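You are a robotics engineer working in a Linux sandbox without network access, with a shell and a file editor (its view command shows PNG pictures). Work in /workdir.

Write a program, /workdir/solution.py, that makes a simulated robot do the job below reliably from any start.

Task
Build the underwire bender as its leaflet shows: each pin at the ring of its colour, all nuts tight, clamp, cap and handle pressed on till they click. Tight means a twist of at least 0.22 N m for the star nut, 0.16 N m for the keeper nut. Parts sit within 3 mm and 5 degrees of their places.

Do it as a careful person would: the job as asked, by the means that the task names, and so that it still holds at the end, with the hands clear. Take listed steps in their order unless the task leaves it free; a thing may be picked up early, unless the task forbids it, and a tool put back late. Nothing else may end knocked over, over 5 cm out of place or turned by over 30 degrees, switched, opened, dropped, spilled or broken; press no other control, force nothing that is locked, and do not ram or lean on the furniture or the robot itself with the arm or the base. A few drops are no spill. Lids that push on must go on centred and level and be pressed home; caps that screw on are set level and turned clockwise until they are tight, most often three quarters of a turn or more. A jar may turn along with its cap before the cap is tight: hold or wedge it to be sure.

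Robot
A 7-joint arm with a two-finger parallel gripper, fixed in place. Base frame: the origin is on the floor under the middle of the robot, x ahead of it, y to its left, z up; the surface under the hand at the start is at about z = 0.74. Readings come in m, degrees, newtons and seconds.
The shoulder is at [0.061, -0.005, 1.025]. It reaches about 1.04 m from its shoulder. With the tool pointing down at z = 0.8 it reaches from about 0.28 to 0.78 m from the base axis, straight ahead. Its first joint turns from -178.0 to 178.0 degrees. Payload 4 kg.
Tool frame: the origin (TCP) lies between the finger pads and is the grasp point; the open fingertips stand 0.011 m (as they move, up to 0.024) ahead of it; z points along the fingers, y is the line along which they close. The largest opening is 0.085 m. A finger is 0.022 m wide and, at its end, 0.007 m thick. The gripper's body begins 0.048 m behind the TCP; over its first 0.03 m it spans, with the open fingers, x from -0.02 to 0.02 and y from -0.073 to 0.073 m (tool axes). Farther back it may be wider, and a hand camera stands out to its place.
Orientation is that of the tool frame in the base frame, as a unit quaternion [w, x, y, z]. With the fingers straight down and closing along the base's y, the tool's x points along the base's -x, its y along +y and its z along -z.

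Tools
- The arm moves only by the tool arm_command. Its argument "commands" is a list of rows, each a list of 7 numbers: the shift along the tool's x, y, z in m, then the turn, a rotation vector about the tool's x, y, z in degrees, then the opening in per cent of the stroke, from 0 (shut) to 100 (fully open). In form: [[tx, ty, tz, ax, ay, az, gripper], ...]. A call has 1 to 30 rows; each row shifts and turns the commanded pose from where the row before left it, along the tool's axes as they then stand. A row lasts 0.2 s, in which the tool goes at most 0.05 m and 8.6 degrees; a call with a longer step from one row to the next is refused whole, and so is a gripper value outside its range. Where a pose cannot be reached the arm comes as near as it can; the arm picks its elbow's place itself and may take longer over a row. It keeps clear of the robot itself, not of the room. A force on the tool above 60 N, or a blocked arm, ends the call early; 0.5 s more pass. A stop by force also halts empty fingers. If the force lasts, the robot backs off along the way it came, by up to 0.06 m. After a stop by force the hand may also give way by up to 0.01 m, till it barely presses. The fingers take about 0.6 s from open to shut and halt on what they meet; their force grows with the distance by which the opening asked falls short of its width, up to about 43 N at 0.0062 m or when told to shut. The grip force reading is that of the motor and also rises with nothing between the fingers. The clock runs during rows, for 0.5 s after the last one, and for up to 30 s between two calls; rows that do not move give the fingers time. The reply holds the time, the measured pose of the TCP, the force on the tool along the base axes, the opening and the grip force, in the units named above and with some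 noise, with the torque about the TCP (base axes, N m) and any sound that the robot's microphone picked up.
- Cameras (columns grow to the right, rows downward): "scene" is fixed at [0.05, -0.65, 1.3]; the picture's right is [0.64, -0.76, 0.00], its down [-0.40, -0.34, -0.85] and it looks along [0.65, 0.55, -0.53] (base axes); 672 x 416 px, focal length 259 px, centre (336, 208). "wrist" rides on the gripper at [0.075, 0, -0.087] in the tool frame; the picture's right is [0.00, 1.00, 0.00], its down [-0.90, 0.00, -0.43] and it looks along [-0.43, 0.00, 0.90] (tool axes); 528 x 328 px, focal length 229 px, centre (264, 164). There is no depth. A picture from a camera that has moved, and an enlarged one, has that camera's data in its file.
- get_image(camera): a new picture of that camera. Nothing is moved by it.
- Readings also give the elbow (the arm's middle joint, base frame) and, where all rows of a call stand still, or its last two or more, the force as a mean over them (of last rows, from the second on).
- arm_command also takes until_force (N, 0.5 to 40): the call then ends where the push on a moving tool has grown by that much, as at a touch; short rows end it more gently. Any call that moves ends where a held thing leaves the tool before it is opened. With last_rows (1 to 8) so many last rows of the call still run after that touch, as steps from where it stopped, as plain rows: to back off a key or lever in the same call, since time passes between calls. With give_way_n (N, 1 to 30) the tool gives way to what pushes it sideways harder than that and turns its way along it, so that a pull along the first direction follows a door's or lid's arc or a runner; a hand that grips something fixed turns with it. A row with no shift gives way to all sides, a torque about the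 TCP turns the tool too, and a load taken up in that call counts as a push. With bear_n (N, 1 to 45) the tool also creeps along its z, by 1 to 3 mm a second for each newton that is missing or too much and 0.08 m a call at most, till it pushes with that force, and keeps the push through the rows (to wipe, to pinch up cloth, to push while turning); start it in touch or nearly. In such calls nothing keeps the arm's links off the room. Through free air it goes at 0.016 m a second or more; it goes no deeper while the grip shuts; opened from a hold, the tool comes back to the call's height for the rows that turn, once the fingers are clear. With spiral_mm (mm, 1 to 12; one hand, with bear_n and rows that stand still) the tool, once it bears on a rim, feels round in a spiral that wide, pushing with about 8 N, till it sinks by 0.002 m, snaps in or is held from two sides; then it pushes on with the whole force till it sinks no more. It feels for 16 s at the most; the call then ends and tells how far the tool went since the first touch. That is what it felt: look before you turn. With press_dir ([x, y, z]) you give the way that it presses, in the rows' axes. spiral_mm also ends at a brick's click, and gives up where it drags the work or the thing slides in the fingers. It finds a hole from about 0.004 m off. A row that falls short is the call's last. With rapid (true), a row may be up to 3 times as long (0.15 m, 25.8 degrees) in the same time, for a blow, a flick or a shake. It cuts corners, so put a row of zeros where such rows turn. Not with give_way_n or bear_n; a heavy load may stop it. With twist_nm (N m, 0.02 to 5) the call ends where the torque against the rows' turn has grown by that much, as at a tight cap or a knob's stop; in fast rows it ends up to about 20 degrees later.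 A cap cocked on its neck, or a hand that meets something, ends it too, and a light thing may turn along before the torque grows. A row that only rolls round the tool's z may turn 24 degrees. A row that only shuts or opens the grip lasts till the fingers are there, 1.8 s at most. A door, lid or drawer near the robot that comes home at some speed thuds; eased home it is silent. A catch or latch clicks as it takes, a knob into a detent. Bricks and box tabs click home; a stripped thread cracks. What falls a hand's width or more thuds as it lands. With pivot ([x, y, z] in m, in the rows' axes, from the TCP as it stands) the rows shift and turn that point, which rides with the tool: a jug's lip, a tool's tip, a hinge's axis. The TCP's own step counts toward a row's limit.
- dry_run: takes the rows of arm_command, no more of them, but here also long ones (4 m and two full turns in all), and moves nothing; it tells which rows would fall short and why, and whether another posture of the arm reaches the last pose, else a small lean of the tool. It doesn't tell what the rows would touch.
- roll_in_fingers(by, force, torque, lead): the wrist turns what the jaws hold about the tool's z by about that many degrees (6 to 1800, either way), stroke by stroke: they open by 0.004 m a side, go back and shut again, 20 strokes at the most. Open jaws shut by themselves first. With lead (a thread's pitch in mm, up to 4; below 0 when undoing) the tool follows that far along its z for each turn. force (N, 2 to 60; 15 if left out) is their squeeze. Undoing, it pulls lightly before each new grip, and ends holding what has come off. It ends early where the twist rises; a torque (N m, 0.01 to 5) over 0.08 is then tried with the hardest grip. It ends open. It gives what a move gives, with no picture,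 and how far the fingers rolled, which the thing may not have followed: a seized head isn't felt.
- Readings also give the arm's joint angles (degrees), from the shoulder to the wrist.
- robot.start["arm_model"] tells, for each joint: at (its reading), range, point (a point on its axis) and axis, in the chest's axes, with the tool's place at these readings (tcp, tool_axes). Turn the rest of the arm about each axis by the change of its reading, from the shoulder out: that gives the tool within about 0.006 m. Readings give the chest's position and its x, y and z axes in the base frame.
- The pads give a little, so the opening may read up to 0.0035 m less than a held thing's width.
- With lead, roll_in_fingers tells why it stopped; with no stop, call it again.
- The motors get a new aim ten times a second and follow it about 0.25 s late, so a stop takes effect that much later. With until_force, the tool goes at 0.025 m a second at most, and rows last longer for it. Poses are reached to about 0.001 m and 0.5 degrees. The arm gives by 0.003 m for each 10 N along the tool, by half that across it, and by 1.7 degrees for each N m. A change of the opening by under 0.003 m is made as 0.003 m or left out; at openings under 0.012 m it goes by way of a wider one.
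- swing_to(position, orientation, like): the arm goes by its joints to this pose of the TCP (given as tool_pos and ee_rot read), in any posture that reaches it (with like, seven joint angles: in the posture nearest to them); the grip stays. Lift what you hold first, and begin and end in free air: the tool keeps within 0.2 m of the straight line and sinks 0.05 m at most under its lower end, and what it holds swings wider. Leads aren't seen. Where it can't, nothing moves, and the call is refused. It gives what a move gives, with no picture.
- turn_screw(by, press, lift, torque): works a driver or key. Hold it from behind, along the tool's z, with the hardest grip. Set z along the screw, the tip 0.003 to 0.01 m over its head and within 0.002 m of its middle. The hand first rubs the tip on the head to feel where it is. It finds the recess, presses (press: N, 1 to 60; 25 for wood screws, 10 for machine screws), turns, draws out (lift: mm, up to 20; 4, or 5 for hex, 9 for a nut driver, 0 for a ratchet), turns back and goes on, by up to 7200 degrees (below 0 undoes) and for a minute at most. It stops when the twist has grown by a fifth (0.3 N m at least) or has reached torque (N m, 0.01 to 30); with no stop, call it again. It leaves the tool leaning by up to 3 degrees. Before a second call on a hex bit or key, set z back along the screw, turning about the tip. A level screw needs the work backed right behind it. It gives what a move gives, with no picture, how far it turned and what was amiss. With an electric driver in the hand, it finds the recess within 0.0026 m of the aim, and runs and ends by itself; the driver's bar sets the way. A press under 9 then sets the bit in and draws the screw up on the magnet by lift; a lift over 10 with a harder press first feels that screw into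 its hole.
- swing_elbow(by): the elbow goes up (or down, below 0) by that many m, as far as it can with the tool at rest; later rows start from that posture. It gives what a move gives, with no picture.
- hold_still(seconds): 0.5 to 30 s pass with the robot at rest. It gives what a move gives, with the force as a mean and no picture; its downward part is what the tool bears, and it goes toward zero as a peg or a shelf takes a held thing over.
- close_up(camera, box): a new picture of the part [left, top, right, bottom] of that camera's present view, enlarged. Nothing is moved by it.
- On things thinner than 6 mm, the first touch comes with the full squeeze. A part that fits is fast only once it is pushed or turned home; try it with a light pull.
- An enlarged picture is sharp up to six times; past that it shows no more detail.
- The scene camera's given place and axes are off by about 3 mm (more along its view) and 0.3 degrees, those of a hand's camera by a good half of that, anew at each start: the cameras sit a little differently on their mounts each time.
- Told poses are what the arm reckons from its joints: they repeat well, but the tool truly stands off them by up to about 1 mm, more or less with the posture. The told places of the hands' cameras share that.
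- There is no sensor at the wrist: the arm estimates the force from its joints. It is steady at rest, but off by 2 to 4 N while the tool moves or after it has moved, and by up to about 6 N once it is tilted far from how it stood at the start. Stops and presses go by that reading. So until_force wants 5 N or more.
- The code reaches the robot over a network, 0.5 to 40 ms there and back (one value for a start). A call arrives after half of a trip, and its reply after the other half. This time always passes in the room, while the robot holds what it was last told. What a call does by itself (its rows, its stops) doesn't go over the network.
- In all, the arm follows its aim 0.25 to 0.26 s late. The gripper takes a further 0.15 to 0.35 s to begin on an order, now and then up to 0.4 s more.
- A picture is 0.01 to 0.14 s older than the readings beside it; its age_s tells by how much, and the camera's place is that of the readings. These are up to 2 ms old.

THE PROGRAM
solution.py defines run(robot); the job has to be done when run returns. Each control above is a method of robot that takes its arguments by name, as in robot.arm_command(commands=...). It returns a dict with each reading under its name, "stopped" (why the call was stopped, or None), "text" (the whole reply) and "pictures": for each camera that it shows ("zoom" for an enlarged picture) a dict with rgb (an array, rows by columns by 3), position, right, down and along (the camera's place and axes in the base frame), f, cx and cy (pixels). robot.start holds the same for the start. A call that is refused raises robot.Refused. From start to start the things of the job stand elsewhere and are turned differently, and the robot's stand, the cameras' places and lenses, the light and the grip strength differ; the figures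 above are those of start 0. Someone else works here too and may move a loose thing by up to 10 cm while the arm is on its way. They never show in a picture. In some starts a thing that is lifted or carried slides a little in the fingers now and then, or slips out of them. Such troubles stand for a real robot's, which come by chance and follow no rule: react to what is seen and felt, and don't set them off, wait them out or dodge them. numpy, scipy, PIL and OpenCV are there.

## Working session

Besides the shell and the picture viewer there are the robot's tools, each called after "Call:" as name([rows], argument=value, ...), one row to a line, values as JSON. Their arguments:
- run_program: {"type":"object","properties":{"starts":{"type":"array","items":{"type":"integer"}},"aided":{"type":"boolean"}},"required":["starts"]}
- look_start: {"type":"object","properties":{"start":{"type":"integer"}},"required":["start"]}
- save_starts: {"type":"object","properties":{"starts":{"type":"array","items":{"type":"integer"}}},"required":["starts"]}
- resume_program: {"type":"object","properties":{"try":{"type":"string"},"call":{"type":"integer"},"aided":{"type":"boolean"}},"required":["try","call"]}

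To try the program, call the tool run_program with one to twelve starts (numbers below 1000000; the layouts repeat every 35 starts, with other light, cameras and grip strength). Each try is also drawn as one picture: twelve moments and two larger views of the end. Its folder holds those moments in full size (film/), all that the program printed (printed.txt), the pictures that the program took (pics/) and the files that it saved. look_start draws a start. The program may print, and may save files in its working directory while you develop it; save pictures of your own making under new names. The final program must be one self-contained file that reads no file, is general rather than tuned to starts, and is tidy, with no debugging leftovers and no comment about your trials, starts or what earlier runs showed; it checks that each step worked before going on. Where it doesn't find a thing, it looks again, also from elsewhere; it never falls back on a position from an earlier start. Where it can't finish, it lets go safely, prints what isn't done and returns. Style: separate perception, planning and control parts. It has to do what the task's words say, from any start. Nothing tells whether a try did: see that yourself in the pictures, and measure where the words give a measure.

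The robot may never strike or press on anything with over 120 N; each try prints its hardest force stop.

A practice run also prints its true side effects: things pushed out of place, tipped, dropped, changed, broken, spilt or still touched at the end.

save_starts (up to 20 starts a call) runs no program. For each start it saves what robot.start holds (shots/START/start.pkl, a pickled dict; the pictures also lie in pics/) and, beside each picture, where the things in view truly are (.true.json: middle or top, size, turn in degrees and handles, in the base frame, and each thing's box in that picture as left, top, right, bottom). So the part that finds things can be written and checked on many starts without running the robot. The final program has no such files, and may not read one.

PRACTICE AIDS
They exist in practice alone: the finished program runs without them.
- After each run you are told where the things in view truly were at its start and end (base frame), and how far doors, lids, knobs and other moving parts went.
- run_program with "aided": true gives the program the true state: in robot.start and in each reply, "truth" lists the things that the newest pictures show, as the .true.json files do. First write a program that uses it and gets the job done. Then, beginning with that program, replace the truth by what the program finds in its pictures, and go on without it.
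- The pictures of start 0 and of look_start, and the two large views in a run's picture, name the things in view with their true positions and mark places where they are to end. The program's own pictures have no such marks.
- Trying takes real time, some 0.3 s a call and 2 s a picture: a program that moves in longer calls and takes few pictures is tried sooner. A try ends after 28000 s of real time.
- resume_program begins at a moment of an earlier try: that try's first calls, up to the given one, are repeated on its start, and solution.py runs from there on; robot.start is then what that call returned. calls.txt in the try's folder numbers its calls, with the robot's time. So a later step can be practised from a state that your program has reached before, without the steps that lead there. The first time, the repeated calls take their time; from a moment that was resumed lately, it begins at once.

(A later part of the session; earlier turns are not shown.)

```bash
cd /workdir && cat src/h_job.py
```

```text
# ======================================================================== the job

class Scout:
    """Takes the hand's camera round the bench to find the plate and the parts."""
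    SURVEY = ((0.0, -0.02), (0.12, -0.15), (0.36, -0.15), (0.24, -0.02), (0.36, 0.11), (0.12, 0.11),
              (-0.12, 0.11), (-0.36, 0.11), (-0.24, -0.02), (-0.36, -0.15), (-0.12, -0.15))
    AROUND = ((0.0, 0.0), (0.09, -0.06), (0.09, 0.08), (-0.09, 0.08), (-0.09, -0.06))
    WHOLE = np.array([(-0.54, -0.27), (0.52, 0.32)])
    CLOSE_SCORE, EXAMINED_SCORE = 0.36, 0.34

    def __init__(self, arm):
        self.arm, self.searches = arm, 0
        self.bench = Bench(self._find_plate())
        self.planner = Planner(arm.reach, self.bench)

    def _find_plate(self):
        bearing = self.arm.reach.bearing(self.arm.pose[:3, 3])
        for swerve in (0.0, -30.0, 30.0, -60.0, 60.0):
            self.arm.stand_by(bearing + swerve, BENCH_HEIGHT)
            support, plate = find_plate(self.arm.look(), BENCH_HEIGHT)
            if support > 0.62:
                return plate
        raise Trouble("the base plate is not in sight")

    def _look_from(self, tools, point=None, span=None):
        views, self.arm.opening = [], STROKE
        for tool in tools:
            try:
                self.arm.glide(self.planner.route(self.arm.aim, tool, hand_boxes(STROKE)))
                views.append(self.arm.look(point, span))
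                self.arm.ease_posture(self.bench.origin)
            except Trouble:
                self.arm.stand_by(self.arm.reach.bearing(self.bench.plate[:3, 3]), self.bench.z)
        if not views:
            raise Trouble("the camera cannot be brought there")
        return views

    def _look_at(self, spots, height):
        return self._look_from([tool for x, y in spots
                                for tool in self.planner.viewpoints(carry(self.bench.origin, (x, y, 0.0)), height, 1)])

    def survey(self):
        """Maps the bench, and learns from the plate how the camera sits on the hand."""
        arm, bench = self.arm, self.bench
        views = self._look_at(self.SURVEY, 0.30)
        bench.base.pose = align(views, PLATE, bench.plate, on_bench(3.0 * MM, 1.0, 3.0 * MM))
        above = carry(bench.plate, (-0.02, -0.03, 0.12))
        tools = [frame(above, tool_rotation(arm.reach.bearing(above) + swerve)) for swerve in (-120, -40, 40, 120)]
        close = self._look_from([tool for tool in tools if arm.reach.slack([tool])[0] > 0.0])
        bench.base.pose, arm.mount = calibrate(views + close, bench.plate)
        bench.white = bench_colour(views, bench.plate)
        bench.find_rings(views + close)
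        finder = Finder(views, bench, *self.WHOLE)
        bench.top = finder.bench_top()
        bench.find_missing(finder, tumbled=False)
        bench.clutter = finder.clutter()

    def search(self, part):
        """Looks for a lost part round the place where it was last seen, then all over the bench; each time from other places."""
        bench, offset = self.bench, 0.035 * turn("z", 137.0 * self.searches)[0, :2] * bool(self.searches)
        areas = [(self.SURVEY + offset, 0.27, *self.WHOLE)]
        if part.last_seen is not None:
            centre = carry(inverse(bench.origin), part.last_seen)[:2]
            spots = np.clip(centre + offset + self.AROUND, (-0.42, -0.2), (0.4, 0.16))
            areas.insert(0, (spots, 0.22, centre - 0.17, centre + 0.17))
        self.searches += 1
        for spots, height, low, high in areas:
            views = self._look_at(spots, height)
            bench.recheck(views)
            finder = Finder([bench.account_for(view) for view in views], bench, low, high)
            for _ in range(3):
                bench.find_missing(finder, tumbled=True)
                if part.pose is None:
                    break
                finder.rule_out(part.name, part.middle)
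                with contextlib.suppress(Trouble):
                    return self.examine(part)
        raise Trouble("it is nowhere in sight")

    def examine(self, part):
        """Makes out from close by and from several sides how a part lies, and whether it is the part at all."""
        bench, guess, reach = self.bench, Sighting(0.0, part.name, part.pose), 0.5 * part.shape.size.max() + 0.025
        try:
            views = self._look_from(self.planner.viewpoints(part.middle, 0.13 + reach, 3), part.middle, 2.0 * reach)
        finally:
            part.pose = None
        centre = carry(inverse(bench.origin), guess.middle)[:2]
        finder = Finder([bench.account_for(view) for view in views], bench, centre - reach, centre + reach, close=True)
        seen = max(finder.sightings(part.name, True, guess.pose), key=bench.plausible)
        if bench.plausible(seen) == 0.0 or seen.score < self.EXAMINED_SCORE:
            bench.mistakes.append((part.name, guess.middle))
            raise Trouble("it is not where it was seen")
        part.pose, part.last_seen, part.doubtful = seen.pose, seen.middle, False

    def _close_look(self, part, pose, margin):
        view = self.arm.look(carry(pose, part.shape.middle), 1.15 * part.shape.size.max() + margin)
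        return self.bench.screen(view, part)

    def inspect(self, part):
        """Makes sure from close by that a loose part is where it is thought to be, and refines its pose."""
        seen = refine(self._close_look(part, part.pose, 0.03), self.bench.white, part.name, part.pose)
        if seen.score < self.CLOSE_SCORE:
            part.last_seen, part.pose = part.middle, None
            raise Trouble("it is not where it was seen")
        part.pose = seen.pose
        part.last_seen = part.middle

    def sight_hold(self, part, hold):
        """How a part sits in the fingers."""
        view = self.arm.look(carry(self.arm.pose @ hold, part.shape.middle), 1.1 * part.shape.size.max() + 0.02)
        hold, support = fit_hold(view, part.shape, hold)
        if support < 0.42:
            raise Trouble("it has shifted in the fingers")
        return hold

    def sight_seat(self, step, part, hold):
        """Where a step's part has to enter and where it has to end, as the camera sees it from this posture."""
        bench, view = self.bench, self.arm.look()

        def refit(thing, guess, freedom, pivot):
            bench.screen(view, thing).screens.append((part.shape, view.tool @ hold))
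            pose = align([view], thing.shape, guess, freedom, 4.0, pivot)
            if edge_support([view], thing.shape, pose) < 0.45:
                raise Trouble(f"the {thing.name} is not where it should be")
            return pose

        offset = refit(bench.base, bench.plate, on_bench(MM, 0.2, 0.5 * MM), bench.seat(step)[:3, 3]) @ inverse(bench.plate)
        if step.carrier or step.through:
            other = bench.seated(step.carrier or step.through)
            guess = offset @ other.pose
            other.pose = inverse(offset) @ refit(other, guess, on_bench(0.5 * MM, 1.5, 0.3 * MM), guess[:3, 3])
        seat = offset @ bench.seat(step)
        if not step.through:
            return seat[:3, 3], seat
        return np.append(carry(offset @ other.pose, np.array(step.seat) * MM)[:2], seat[2, 3]), seat

    def find_on_peg(self, part, step):
        """Looks for a part on the line of its seat, and tells whether it is there."""
        seat = self.bench.seat(step)
        view = self._close_look(part, seat, 0.05)
        freedom = on_bench(0.5 * MM, float(not part.is_round), MM)
        found = [rate([view], self.bench.white, part.name, shifted(seat, height * MM * UP), freedom, 4.0, CLOSE_SLACK)
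                 for height in np.arange(0.0, step.entry + 2.0, 3.0)]
        least = max(self.CLOSE_SCORE, 0.9 * max(seen.score for seen in found))
        part.pose = next((seen.pose for seen in found if seen.score >= least), None)
        part.last_seen = seat[:3, 3]
        return part.pose is not None


class Builder:
    """Carries out the leaflet's steps, checking each and trying again after a mishap."""
    ATTEMPTS = 16
    MOST_LEAN = {"loose": 45.0, "press": 10.0, "screw": 0.0}
    LIFT, LOOK_GAP = 26.0 * MM, 22.0 * MM
    TOUCH, MOST_PUSH = 8.0, 51.0

    def __init__(self, arm, scout):
        self.arm, self.scout, self.bench, self.planner = arm, scout, scout.bench, scout.planner
        self.part = self.move = None
        self.stagings = self.clicks = 0

    def carry_out(self, step):
        self.stagings, self.clicks = 0, self.arm.clicks
        for _ in range(self.ATTEMPTS):
            try:
                self.free_hand(step)
                if self._attempt(step):
                    return
            except MISHAPS as trouble:
                print(f"{step.name}: {trouble}; trying again")
        raise Trouble(f"the {step.name} could not be fitted")

    def _attempt(self, step):
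        """One go at a step; False where it only got the part into a better position."""
        part = next((part for part in self.bench.loose(step.name) if self._is_started(part, step)), None)
        tight = False
        if part is None:
            part, move, direct = self._choose(step)
            self._take(part, move)
            if not direct:
                self._set_down()
                return False
            self._insert(step)
            tight = step.fit == "screw" and self._tighten(step)
            self._let_go(step)
        elif step.fit == "screw":
            self._grasp(part, self._move_to_seat(part, step))
            tight = self._tighten(step)
            self._let_go(step)
        if step.fit == "press" and self.arm.clicks == self.clicks:
            self._press(part, step)
        if self._height(part, step) > 2.5 * MM or (step.fit == "screw" and not tight):
            raise Trouble("it is not home yet")
        part.seated = True
        if part.is_round:
            part.pose = self.bench.seat(step)
        return True

    def _height(self, part, step):
        """How far a part stands over its seat; infinite unless it is on the seat's line."""
        if part.pose is None:
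            return np.inf
        offset = inverse(self.bench.seat(step)) @ part.pose
        askew = lean_of(offset) > 5.0 or (not part.is_round and abs(yaw_of(offset)) > 4.0)
        return np.inf if askew or np.linalg.norm(offset[:2, 3]) > 2.5 * MM else offset[2, 3]

    def _is_started(self, part, step):
        """Whether a part is already so far on its peg that it need not be taken off again."""
        return self._height(part, step) < (2.5 if step.fit == "loose" else step.entry / 2.0) * MM

    def _move_to_seat(self, part, step):
        rise, most_lean = step.entry * MM + self.LOOK_GAP, self.MOST_LEAN[step.fit]
        return self.planner.move(part, partial(self.planner.seating, part, self.bench.seat(step), rise, most_lean))

    def _choose(self, step):
        """The part to take next and a move for it, and whether that move ends on the step's seat."""
        bench, planner = self.bench, self.planner
        if all(part.pose is None for part in bench.loose(step.name)):
            self.scout.search(bench.loose(step.name)[0])
        parts = [part for part in bench.loose(step.name) if part.pose is not None]
        for part in parts:
            if part.doubtful:
                self.scout.examine(part)

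        def hindering(points, within):
            return [part for _, part in planner.neighbours(points, within) if part not in parts][:2]

        options = [(planner.shut_in(step), False), (parts, True)]
        if self.stagings >= 3:
            options.append((hindering(bench.seat(step)[None, :3, 3], 0.09), False))
        for candidates, direct in options + [(parts, False), (hindering(parts[0].points, 0.035), False)]:
            moves = [(part, self._move_to_seat(part, step) if direct else planner.staging(part)) for part in candidates]
            moves = [(part, move, direct) for part, move in moves if move is not None]
            if moves:
                self.stagings += not direct
                return min(moves, key=lambda choice: choice[1].cost)
        parts[0].last_seen, parts[0].pose = parts[0].middle, None
        raise Trouble("the fingers cannot get at it")

    def _travel(self, goal):
        arm = self.arm
        boxes = hand_boxes(arm.width, arm.opening)
        if self.part is not None:
            boxes = np.vstack([hand_boxes(arm.width), load_box(self.part.shape, self.move.hold)])
        arm.glide(self.planner.route(arm.aim, goal, boxes, low=self.part is not None))

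    def _grasp(self, part, move):
        arm, before = self.arm, part.pose
        if move is None:
            raise Trouble("the fingers cannot get at it")
        arm.opening = move.opening
        self._travel(shifted(move.pick, HOVER * UP))
        self.scout.inspect(part)
        if np.any(np.greater(gap_between(before, part.pose), (6.0 * MM, 6.0))):
            raise Trouble("it has shifted")
        pick = part.pose @ inverse(before) @ move.pick
        arm.glide([shifted(pick, (HOVER - 5.0 * MM) * UP)], rest=0)
        is_down = any(arm.feel_down(pick[2, 3], self.TOUCH) < 2.0 * MM for _ in range(2))
        if is_down:
            arm.grip(0.0)
        if not is_down or not -4.5 * MM < arm.width - move.pinch.width * MM < 2.5 * MM:
            self.planner.failures.append((part, pick))
            part.pose = None
            arm.grip(move.opening)
            arm.glide([shifted(pick, HOVER * UP)], rest=0)
            raise Trouble("the fingers did not close on it" if is_down else "the fingers met something on the way down")
        goal = move.place @ move.hold
        move.hold = squared_up(inverse(arm.pose) @ part.pose, move.pinch)
        move.place = goal @ inverse(move.hold)
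        self.part, self.move, part.pose = part, move, None

    def _take(self, part, move):
        self._grasp(part, move)
        self.arm.rise(self.LIFT)

    def _carry(self, rise):
        """Brings the held part over its goal, and plans anew if it has slid in the fingers."""
        arm, part, move = self.arm, self.part, self.move
        for _ in range(3):
            if move.place is None:
                move.place = move.placing(move.pinch, move.hold)[1]
            if move.place is None:
                raise Trouble("it cannot be set down as it is held")
            self._travel(shifted(move.place, rise * UP))
            if not arm.holding:
                raise Trouble("it has slipped out")
            goal, before = move.place @ move.hold, move.hold
            move.hold = self.scout.sight_hold(part, before)
            slide = np.linalg.norm(carry(move.hold, part.shape.middle) - carry(before, part.shape.middle))
            move.place = goal @ inverse(move.hold) if slide < 2.5 * MM and gap_between(before, move.hold)[1] < 4.0 else None
            if move.place is not None:
                return
        raise Trouble("it keeps sliding in the fingers")

    def _set_down(self):
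        arm, part, move = self.arm, self.part, self.move
        self._carry(0.03)
        arm.glide([shifted(move.place, 8.0 * MM * UP)], rest=0)
        arm.feel_down(move.place[2, 3] - 1.5 * MM, 6.0)
        self._open()
        part.pose = settled(part.shape, move.place @ move.hold, self.bench.z)
        part.doubtful = part.pose[2, 2] < 0.9 or lean_of(move.place @ move.hold) > 6.0
        arm.rise(HOVER)

    def _open(self):
        self.arm.grip(max(self.move.opening, self.arm.width + 2.0 * MM))
        self.part.last_seen = carry(self.arm.pose @ self.move.hold, self.part.shape.middle)
        self.part = self.move = None

    def _insert(self, step):
        """Lowers the held part on to its peg or into its hole."""
        arm, part, move = self.arm, self.part, self.move
        rise = step.entry * MM + self.LOOK_GAP
        for _ in range(3):
            self._carry(rise)
            entry, seat = self.scout.sight_seat(step, part, move.hold)
            if part.is_round:
                seat = seat @ flat(0.0, 0.0, 0.0, yaw_of(inverse(seat) @ move.place @ move.hold))
            move.place = seat @ inverse(move.hold)
            if step.fit == "screw":
                if np.linalg.norm(move.hold[:2, 3]) > 1.8 * MM or lean_of(move.hold) < 176.5:
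                    raise Trouble("it is not in line with the hand")
                rotation = tool_rotation(tool_angles(move.place)[0])
                move.place = frame(seat[:3, 3] - rotation @ move.hold[:3, 3], rotation)
            if self._lower(step, seat[:3, 3] - entry):
                return
            arm.glide([shifted(arm.aim, (move.place[2, 3] + rise - arm.aim[2, 3]) * UP)], rest=0)
        raise Trouble("it does not go on")

    def _lower(self, step, sidestep):
        """Goes down by feel, with a sidestep once the tip is through a hole; tells whether the part got far enough."""
        arm, home = self.arm, self.move.place[2, 3]
        ready = shifted(self.move.place, (step.entry + 3.0) * MM * UP - sidestep)
        arm.glide([ready])
        arm.trim(ready)

        def sink(height, leeway):
            if arm.feel_down(home + height, self.TOUCH) > leeway and arm.holding:
                arm.spiral(3.0 * MM)
                arm.feel_down(home + height, self.TOUCH)
            if not arm.holding:
                raise Trouble("it has slipped out")
            return arm.pose[2, 3] - home - height < leeway

        if step.through:
            if not sink((step.entry - 12.0) * MM, 3.0 * MM):
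                return False
            arm.trim(self.move.place)
        return sink(-MM, {"loose": 3.0, "press": step.entry / 2.0, "screw": step.entry + 3.0}[step.fit] * MM)

    def _tighten(self, step):
        """Screws the nut between the fingers down; tells whether the twist has risen well over the least asked for."""
        arm, lowest = self.arm, self.move.place[2, 3] - 5.0 * MM
        for _ in range(8):
            turns = (arm.pose[2, 3] - lowest) / (step.lead * MM)
            stiff = arm.roll(np.clip(360.0 * turns, 90.0, 1800.0), step.lead, 1.5 * step.twist)
            if (stiff or turns < 0.5) and arm.wring(1.15 * step.twist, 2.3 * step.twist):
                return True
            if turns < 0.5:
                break
        return False

    def _let_go(self, step):
        """Opens the fingers, draws back and looks whether the part has stayed on."""
        arm, part = self.arm, self.part
        self._open()
        arm.rise(step.entry * MM + 0.035)
        if step.fit == "screw":
            arm.unwind()
        if not self.scout.find_on_peg(part, step):
            raise Trouble("it has not stayed on")

    def _press(self, part, step):
        """Pushes a part home with the shut fingertips."""
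        arm, tool = self.arm, self.planner.pressing(part)
        if tool is None or not self._is_started(part, step):
            raise Trouble("it cannot be pressed as it stands")
        arm.grip(0.0)
        self._travel(shifted(tool, 12.0 * MM * UP))
        arm.feel_down(tool[2, 3] - 4.0 * MM, 6.0)
        arm.push_till_click(self.MOST_PUSH)
        arm.rise(0.04)
        arm.grip(0.05)
        if not self.scout.find_on_peg(part, step) or arm.clicks == self.clicks:
            raise Trouble("it has not clicked")

    def free_hand(self, step):
        """Sets down or looks after whatever a mishap has left in the fingers, and eases the arm's posture."""
        arm, part, move = self.arm, self.part, self.move
        for placing in self.planner.parkings(part, arm.pose[:3, 3], part.name not in PINS) if part is not None else []:
            if self.part is not None and arm.holding:
                move.placing, move.place = placing, None
                with contextlib.suppress(Trouble):
                    self._set_down()
        if self.part is not None and arm.holding:
            self._lay_aside()
        if self.part is not None:
            self._open()
            arm.rise(HOVER)
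            if np.linalg.norm((part.last_seen - self.bench.seat(step)[:3, 3])[:2]) < 0.02:
                self.scout.find_on_peg(part, step)
        arm.ease_posture(self.bench.origin)

    def _lay_aside(self):
        """Lowers the hand over a free place till whatever it holds touches the bench."""
        arm = self.arm
        for _, spot in self.planner.spots(self.part, arm.pose[:3, 3])[:1]:
            self._travel(frame(spot + 0.09 * UP, tool_rotation(arm.reach.bearing(spot))))
        arm.feel_down(self.bench.z, 6.0)


def run(robot):
    arm, builder, done = Arm(robot), None, 0
    try:
        scout = Scout(arm)
        scout.survey()
        builder = Builder(arm, scout)
        for step in STEPS:
            builder.carry_out(step)
            done += 1
        print("The bender is built.")
    except MISHAPS as trouble:
        print(f"Giving up: {trouble}. Not done: {', '.join(step.name for step in STEPS[done:])}.")
    try:
        if builder is not None:
            builder.free_hand(STEPS[min(done, len(STEPS) - 1)])
        arm.opening = STROKE
        arm.rise(0.08)
    except MISHAPS as trouble:
        print(f"The hand could not be drawn back further: {trouble}.")
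```

```bash
cd /workdir && ./lg 031_start111 200 | awk '/STEP 7/,/STEP 9/' | head -120; cat runs/031_start111/printed.txt | head -60
```

```text
1161.0 c394 STEP 7 arm handle
1162.5 c395  choose arm handle [289.5 236.9  -3.9] stage to [-203.2 -121.3    7.2] lean 90 cost 51.8 [141. -20.   0.] [30. -0. -0.] pinch 62.0
1175.0 c397   inspect 102 0.03/28 [-5.81 -1.12 -0.03] 11.7 deg at [289.5 236.9  -3.9] true [([308.8, 137.0, -3.6], 89, 81.0)]
1175.0 c397 >>> arm handle: it is not where it was seen; trying again
1178.9 c398   search arm handle [289.5 236.9  -3.9]
1181.9 c399     ! arm_command   {'out of reach, approached as far as the arm can': 'row 3 (row 3: joint 4 at its end (1 is at the shoulder); short by 0.011 m and 0.0 degrees)'} j [ -3.  74. -14.   2. 
1189.8 c400     ! swing_to    j [ 16.  -3.  -3. 105.  -0.  53.   1.] w 85.2 z 1099.9 F [ 0.7 -0.5  2.5]
1241.4 c414     ! swing_to    j [ 17.  -3.  -1. 105.   0.  52.  -0.] w 85.2 z 1099.5 F [0.7 1.2 2.1]
1247.9 c417   examined 109 arm handle guess [309.2 137.1  -4.7] 89 -> ['0.65/0.65 [308.9 136.8  -3.7] 88', '0.65/0.65 [308.9 136.8  -3.7] 88'] true [([308.8, 137.0, -3.6], 89, 81.0)] cpu 32
1247.9 c417   found arm handle (array([308.9, 136.8,  -3.7]), 89) true [([308.8, 137.0, -3.6], 89, 81.0)] lost []
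1247.9 c417  choose arm handle [308.9 136.8  -3.7] stage to [-206.8 -127.8    9.7] lean 90 cost 23.0 [-8. -0. -0.] [-20.   1.  -0.] pinch 25.5
1281.7 c419   inspect 110 0.64/1 [ 0.11 -0.17 -0.44] 0.1 deg at [308.9 136.8  -3.7] true [([308.8, 137.0, -3.6], 89, 81.0)]
1285.1 c421    down left 0.5  F [0.5 2.7 1. ]
1286.2 c422   grasped w 25.7 j [-20.  76. -44.  36.  43.  78. -12.]
1292.2 c425 #### DROP arm handle at [147.9  48.8  82.8] w 0.0
1292.2 c425 >>> arm handle: chaos; trying again
1297.0 c428   search arm handle [149.6  56.8  69.2]
1363.6 c448     ! swing_to    j [ 18.  -3.  -0. 105.  -0.  52.   0.] w 85.2 z 1099.1 F [ 1.1 -0.8  2.2]
1363.6 c448   examined 118 arm handle guess [162.8 121.8  -3.9] 87 -> ['0.63/0.63 [162.4 121.8  -3.5] 88', '0.63/0.63 [162.4 121.8  -3.5] 88'] true [([162.8, 121.9, -3.6], 88, 70.0)] cpu 43
1363.6 c448   found arm handle (array([162.4, 121.8,  -3.5]), 88) true [([162.8, 121.9, -3.6], 88, 70.0)] lost []
1363.6 c448  choose arm handle [162.4 121.8  -3.5] stage to [-206.  -116.6   13.9] lean 90 cost 61.3 [55. 20.  0.] [30.  0. -0.] pinch 62.0
1398.8 c450   inspect 119 0.67/1 [-0.2  -0.16 -0.28] 0.2 deg at [162.4 121.8  -3.5] true [([162.8, 121.9, -3.6], 88, 70.0)]
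1402.0 c452    down left -0.5  F [ 0.3 -0.8  3.5]
1403.8 c453   grasped w 62.4 j [ -7.  60.  -4.  65. -20.  47.  73.]
1413.6 c457   hold 120 0.78 [ 0.3  -0.89  0.01] [ 0.77  0.53 -0.  ] w 62.4
1415.5 c459    down left 1.5  F [0.2 0.2 4. ]
1429.9 c469   examined 123 arm handle guess [-204.  -120.    -3.6] 90 -> ['0.72/0.72 [-203.4 -119.1   -3.4] 87', '0.72/0.72 [-203.4 -119.1   -3.4] 87'] true [([-203.1, -119.3, -3.6], 88, -167.0)] cpu 
1429.9 c469  choose green stop pin [187.6  40.1  24.3] stage to [168.  -84.   24.3] lean 0 cost 1.0 [ 0. -0. -0.] [ 0. -0. -0.] pinch 16.0
1464.1 c471   inspect 124 0.52/10 [-0.09 -0.33 -0.34] 0.1 deg at [187.6  40.1  24.3] true [([187.8, 39.9, 24.4], 0, -90.0)]
1468.0 c473    down left 0.3  F [0.3 1.3 1.1]
1469.1 c474   grasped w 16.1 j [-22.  63. -52.  69.  49.  69. -30.]
1472.9 c477   hold 125 0.66 [-0.38 -0.28  0.03] [ 0.34 -0.47 -0.  ] w 16.1
1474.5 c479    down left 1.2  F [-1.1  2.4  2.2]
1478.9 c482  choose green stop pin [168.  -84.    1.3] stage to [168.  -84.   24.3] lean 0 cost 0.4 [ 0. -0. -0.] [ 0.  0. -0.] pinch 16.0
1482.3 c484   inspect 126 0.60/10 [ 0.84  0.68 -0.22] 0.2 deg at [168.  -84.    1.3] true [([166.9, -83.1, 2.4], 0, -90.0)]
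1486.2 c486    down left -0.9  F [-2.   2.1  2.7]
1487.3 c487   grasped w 16.1 j [ -2.  43.  -7. 100.   8.  38. -10.]
1489.7 c490   hold 127 0.64 [-0.15 -0.31  0.02] [ 0.66 -0.65 -0.  ] w 16.1
1491.5 c492    down left 1.6  F [0.6 0.2 7. ]
1493.5 c494  choose green stop pin [168.  -84.    1.3] stage to [168.  -84.   24.3] lean 0 cost 0.4 [ 0. -0. -0.] [ 0.  0. -0.] pinch 16.0
1496.8 c496   inspect 128 0.60/10 [ 0.06 -0.88 -0.29] 0.1 deg at [168.  -84.    1.3] true [([168.9, -84.1, 2.4], 0, -90.0)]
1500.6 c498    down left -0.5  F [ 0.2  1.4 -1.1]
1501.7 c499   grasped w 16.1 j [ -2.  42.  -7. 100.   7.  38.  -9.]
1504.2 c502   hold 129 0.68 [-0.41 -0.28  0.02] [ 0.36 -0.47 -0.  ] w 16.1
1505.9 c504    down left 0.9  F [-1.9  1.6  4.2]
1508.0 c506  choose green stop pin [168.  -84.    1.3] stage to [168.  -84.   24.3] lean 0 cost 0.4 [ 0. -0. -0.] [ 0.  0. -0.] pinch 16.0
1511.3 c508   inspect 130 0.61/1 [ 0.49 -0.21 -0.24] 0.2 deg at [168.  -84.    1.3] true [([167.9, -83.1, 2.4], 0, -90.0)]
1514.5 c510    down left -0.3  F [1.  0.6 1.1]
1515.6 c511   grasped w 16.1 j [ -1.  42.  -6. 100.   7.  38.  -9.]
1518.0 c514   hold 131 0.66 [-0.04 -0.33  0.03] [ 0.41 -0.52 -0.  ] w 16.1
1519.7 c516    down left 1.3  F [-0.3  1.4  0.8]
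1521.8 c518  choose green stop pin [168.  -84.    1.3] stage to [168.  -84.   24.3] lean 0 cost 0.4 [ 0. -0. -0.] [ 0.  0. -0.] pinch 16.0
1524.9 c520   inspect 132 0.60/10 [ 0.02 -0.42 -0.26] 0.2 deg at [168.  -84.    1.3] true [([167.9, -84.1, 2.4], 0, -90.0)]
1528.7 c522    down left 0.5  F [1.7 2.3 1.6]
1529.8 c523   grasped w 16.1 j [ -1.  42.  -6. 100.   7.  38.  -9.]
1532.2 c526   hold 133 0.67 [ 0.1  -0.33  0.01] [ 0.45 -0.53 -0.  ] w 16.1
1534.0 c528    down left 1.0  F [0.5 1.1 2.3]
1535.9 c530  choose green stop pin [168.  -84.    1.3] stage to [168.  -84.   24.3] lean 0 cost 0.4 [ 0. -0. -0.] [ 0.  0. -0.] pinch 16.0
1539.3 c532   inspect 134 0.58/10 [ 0.34 -0.42 -0.31] 0.1 deg at [168.  -84.    1.3] true [([167.9, -83.1, 2.4], 0, -90.0)]
1543.1 c534    down left -0.1  F [0.5 2.5 1. ]
1544.2 c535   grasped w 16.1 j [ -1.  42.  -6. 100.   6.  38.  -8.]
1546.7 c538   hold 135 0.67 [-0.3  -0.33  0.01] [ 0.38 -0.42 -0.  ] w 16.1
1548.4 c540    down left 1.1  F [0.5 0.4 3.6]
1550.4 c542  choose green stop pin [168.  -84.    1.3] stage to [168.  -84.   24.3] lean 0 cost 0.4 [ 0. -0. -0.] [ 0.  0. -0.] pinch 16.0
1553.7 c544   inspect 136 0.60/10 [ 0.46 -0.19 -0.28] 0.2 deg at [168.  -84.    1.3] true [([167.9, -83.1, 2.4], 0, -90.0)]
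1557.5 c546    down left -0.3  F [-1.8  0.4  3.8]
1558.7 c547   grasped w 16.1 j [ -1.  42.  -5. 100.   6.  38.  -8.]
1561.1 c550   hold 137 0.68 [-0.23 -0.31  0.02] [ 0.36 -0.49 -0.  ] w 16.1
1562.8 c552    down left 1.3  F [-1.3 -0.1  2.7]
1565.0 c554  choose green stop pin [168.  -84.    1.3] stage to [168.  -84.   24.3] lean 0 cost 0.4 [ 0. -0. -0.] [ 0.  0. -0.] pinch 16.0
1568.4 c556   inspect 138 0.58/10 [ 0.16 -0.61 -0.22] 0.2 deg at [168.  -84.    1.3] true [([168.9, -84.1, 2.4], 0, -90.0)]
1572.2 c558    down left 0.5  F [ 0.8  0.2 -0.4]
1573.3 c559   grasped w 16.1 j [ -1.  42.  -5. 100.   5.  38.  -8.]
1575.8 c562   hold 139 0.70 [-0.3  -0.29  0.03] [ 0.27 -0.55 -0.  ] w 16.1
1577.5 c564    down left 1.1  F [-0.2  0.6  2.7]
1579.5 c566  choose green stop pin [168.  -84.    1.3] stage to [168.  -84.   24.3] lean 0 cost 0.4 [ 0. -0. -0.] [ 0.  0. -0.] pinch 16.0
1582.7 c568   inspect 140 0.58/10 [ 0.21 -0.5  -0.26] 0.2 deg at [168.  -84.    1.3] true [([168.9, -83.1, 2.4], 0, -90.0)]
1586.5 c570    down left 0.1  F [-0.3  0.5  0.9]
1587.6 c571   grasped w 16.1 j [ -1.  42.  -5. 100.   5.  38.  -7.]
1590.0 c574   hold 141 0.72 [-0.15 -0.3   0.03] [ 0.2  -0.42 -0.  ] w 16.1
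1592.1 c576    down left 1.0 touch F [0.6 0.6 2.9]
1594.1 c578  choose green stop pin [168.  -84.    1.3] stage to [168.  -84.   24.3] lean 0 cost 0.4 [ 0. -0. -0.] [-0.  0. -0.] pinch 16.0
1597.4 c580   inspect 142 0.63/1 [ 0.02 -0.14 -0.23] 0.2 deg at [168.  -84.    1.3] true [([167.9, -84.1, 2.4], 0, -90.0)]
1600.5 c582    down left 0.4  F [0.4 0.9 1.4]
1601.6 c583   grasped w 16.1 j [ -1.  42.  -6. 100.   6.  38.  -8.]
1604.1 c586   hold 143 0.67 [-0.21 -0.28  0.03] [ 0.37 -0.51 -0.  ] w 16.1
1605.8 c588    down left 1.1  F [0.9 3.  6.1]
1608.0 c590  choose green stop pin [168.  -84.    1.3] stage to [168.  -84.   24.3] lean 0 cost 0.4 [ 0. -0. -0.] [-0.  0. -0.] pinch 16.0
1611.2 c592   inspect 144 0.60/1 [ 0.06 -0.33 -0.21] 0.2 deg at [168.  -84.    1.3] true [([167.9, -84.1, 2.4], 0, -90.0)]
1614.3 c594    down left -0.5  F [-0.4  1.3  1.8]
1615.5 c595   grasped w 16.1 j [ -1.  42.  -5. 100.   6.  38.  -7.]
1617.9 c598   hold 145 0.71 [-0.16 -0.3   0.04] [ 0.28 -0.4  -0.  ] w 16.1
1619.8 c600    down left 1.5  F [0.  0.9 3.2]
1621.8 c602  choose green stop pin [168.  -84.    1.3] stage to [168.  -84.1  24.3] lean 0 cost 0.4 [ 0. -0. -0.] [ 0.  0. -0.] pinch 16.0
1625.0 c604   inspect 146 0.58/10 [ 0.16 -0.66 -0.25] 0.2 deg at [168.  -84.    1.3] true [([168.9, -83.1, 2.4], 0, -90.0)]
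1628.9 c606    down left -0.2  F [-1.2  0.   2.7]
1630.2 c607   grasped w 16.1 j [ -1.  42.  -5. 100.   5.  38.  -7.]
1632.7 c610   hold 147 0.68 [-0.17 -0.3   0.02] [ 0.35 -0.24 -0.  ] w 16.1
1634.4 c612    down left 1.0  F [-1.4  1.4  4.3]
1636.6 c614  choose green stop pin [168.  -84.    1.3] stage to [168.  -84.1  24.3] lean 1 cost 0.5 [ 0. -0. -0.] [ 0.  0. -0.] pinch 16.0
1640.2 c616   inspect 148 0.59/10 [ 0.2  -0.35 -0.2 ] 0.1 deg at [168.  -84.    1.3] true [([167.9, -83.1, 2.4], 0, -89.0)]
1644.1 c618    down left -0.2  F [-1.1  1.6  1.5]
1645.2 c619   grasped w 16.1 j [ -1.  42.  -5. 100.   5.  38.  -7.]
1647.6 c622   hold 149 0.70 [ 0.08 -0.29  0.03] [ 0.35 -0.12 -0.  ] w 16.1
1649.3 c624    down left 1.0  F [-1.6  1.   3.8]
1651.3 c626 #### STEP FAILED arm handle the arm handle could not be fitted [([-203.1, -119.3, -3.6], 88, -167.0)]
1651.3 c626 STEP 8 roller cap
1651.3 c626  choose roller cap [-404.   -19.8   -9.3] stage to [-215.3 -146.1   14.4] lean 5 cost 6.6 [50. 20. -0.] [20. 15. -0.] pinch 16.0
1656.7 c628   inspect 150 0.63/1 [-0.2  -0.35 -0.07] 0.1 deg at [-404.   -19.8   -9.3] true [([-404.1, -20.4, -9.6], 0, 51.0)]
1659.9 c630    down left -0.8  F [-1.6 -0.6  2.4]
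1661.0 c631   grasped w 16.1 j [ 43.  71. -14.  39.  15.  51.  -3.]
1665.9 c634 #### DROP roller cap at [-245.7 -125.    45.3] w 0.0
1665.9 c634 >>> roller cap: chaos; trying again
1668.8 c636   search roller cap [-246.8 -122.7   21.3]
1721.9 c655   examined 158 roller cap guess [-272.2 -112.    -9.3] 0 -> ['0.69/0.69 [-272.1 -112.2   -9.2] 0', '0.69/0.69 [-272.1 -112.2   -9.2] 0'] true [([-272.1, -112.3, -9.6], 0, 34.0)] cpu 24
1721.9 c655   found roller cap (array([-272.1, -112.2,   -9.2]), 0) true [([-272.1, -112.3, -9.6], 0, 34.0)] lost []
1721.9 c655  choose roller cap [-272.1 -112.2   -9.2] direct cost 9.7 [50. -0. -0.] [40. -0. -0.] pinch 16.0
1750.0 c657   inspect 159 0.67/1 [-0.19  0.25 -0.18] 0.3 deg at [-272.1 -112.2   -9.2] true [([-272.1, -112.3, -9.6], 0, 34.0)]
1753.0 c659    down left -0.4  F [0.9 0.5 1.6]
1754.2 c660   grasped w 16.1 j [ 28.  70. -49.  56.  49.  72. -20.]
thrust washer: chaos; trying again
bending arm: chaos; trying again
star nut: chaos; trying again
bending roller: chaos; trying again
arm handle: it is not where it was seen; trying again
arm handle: chaos; trying again
roller cap: chaos; trying again
guide roller: chaos; trying again
guide roller: a free move fell short (it lags); trying again
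keeper plate: chaos; trying again
keeper nut: chaos; trying again
green stop pin: chaos; trying again
The bender is built.
```

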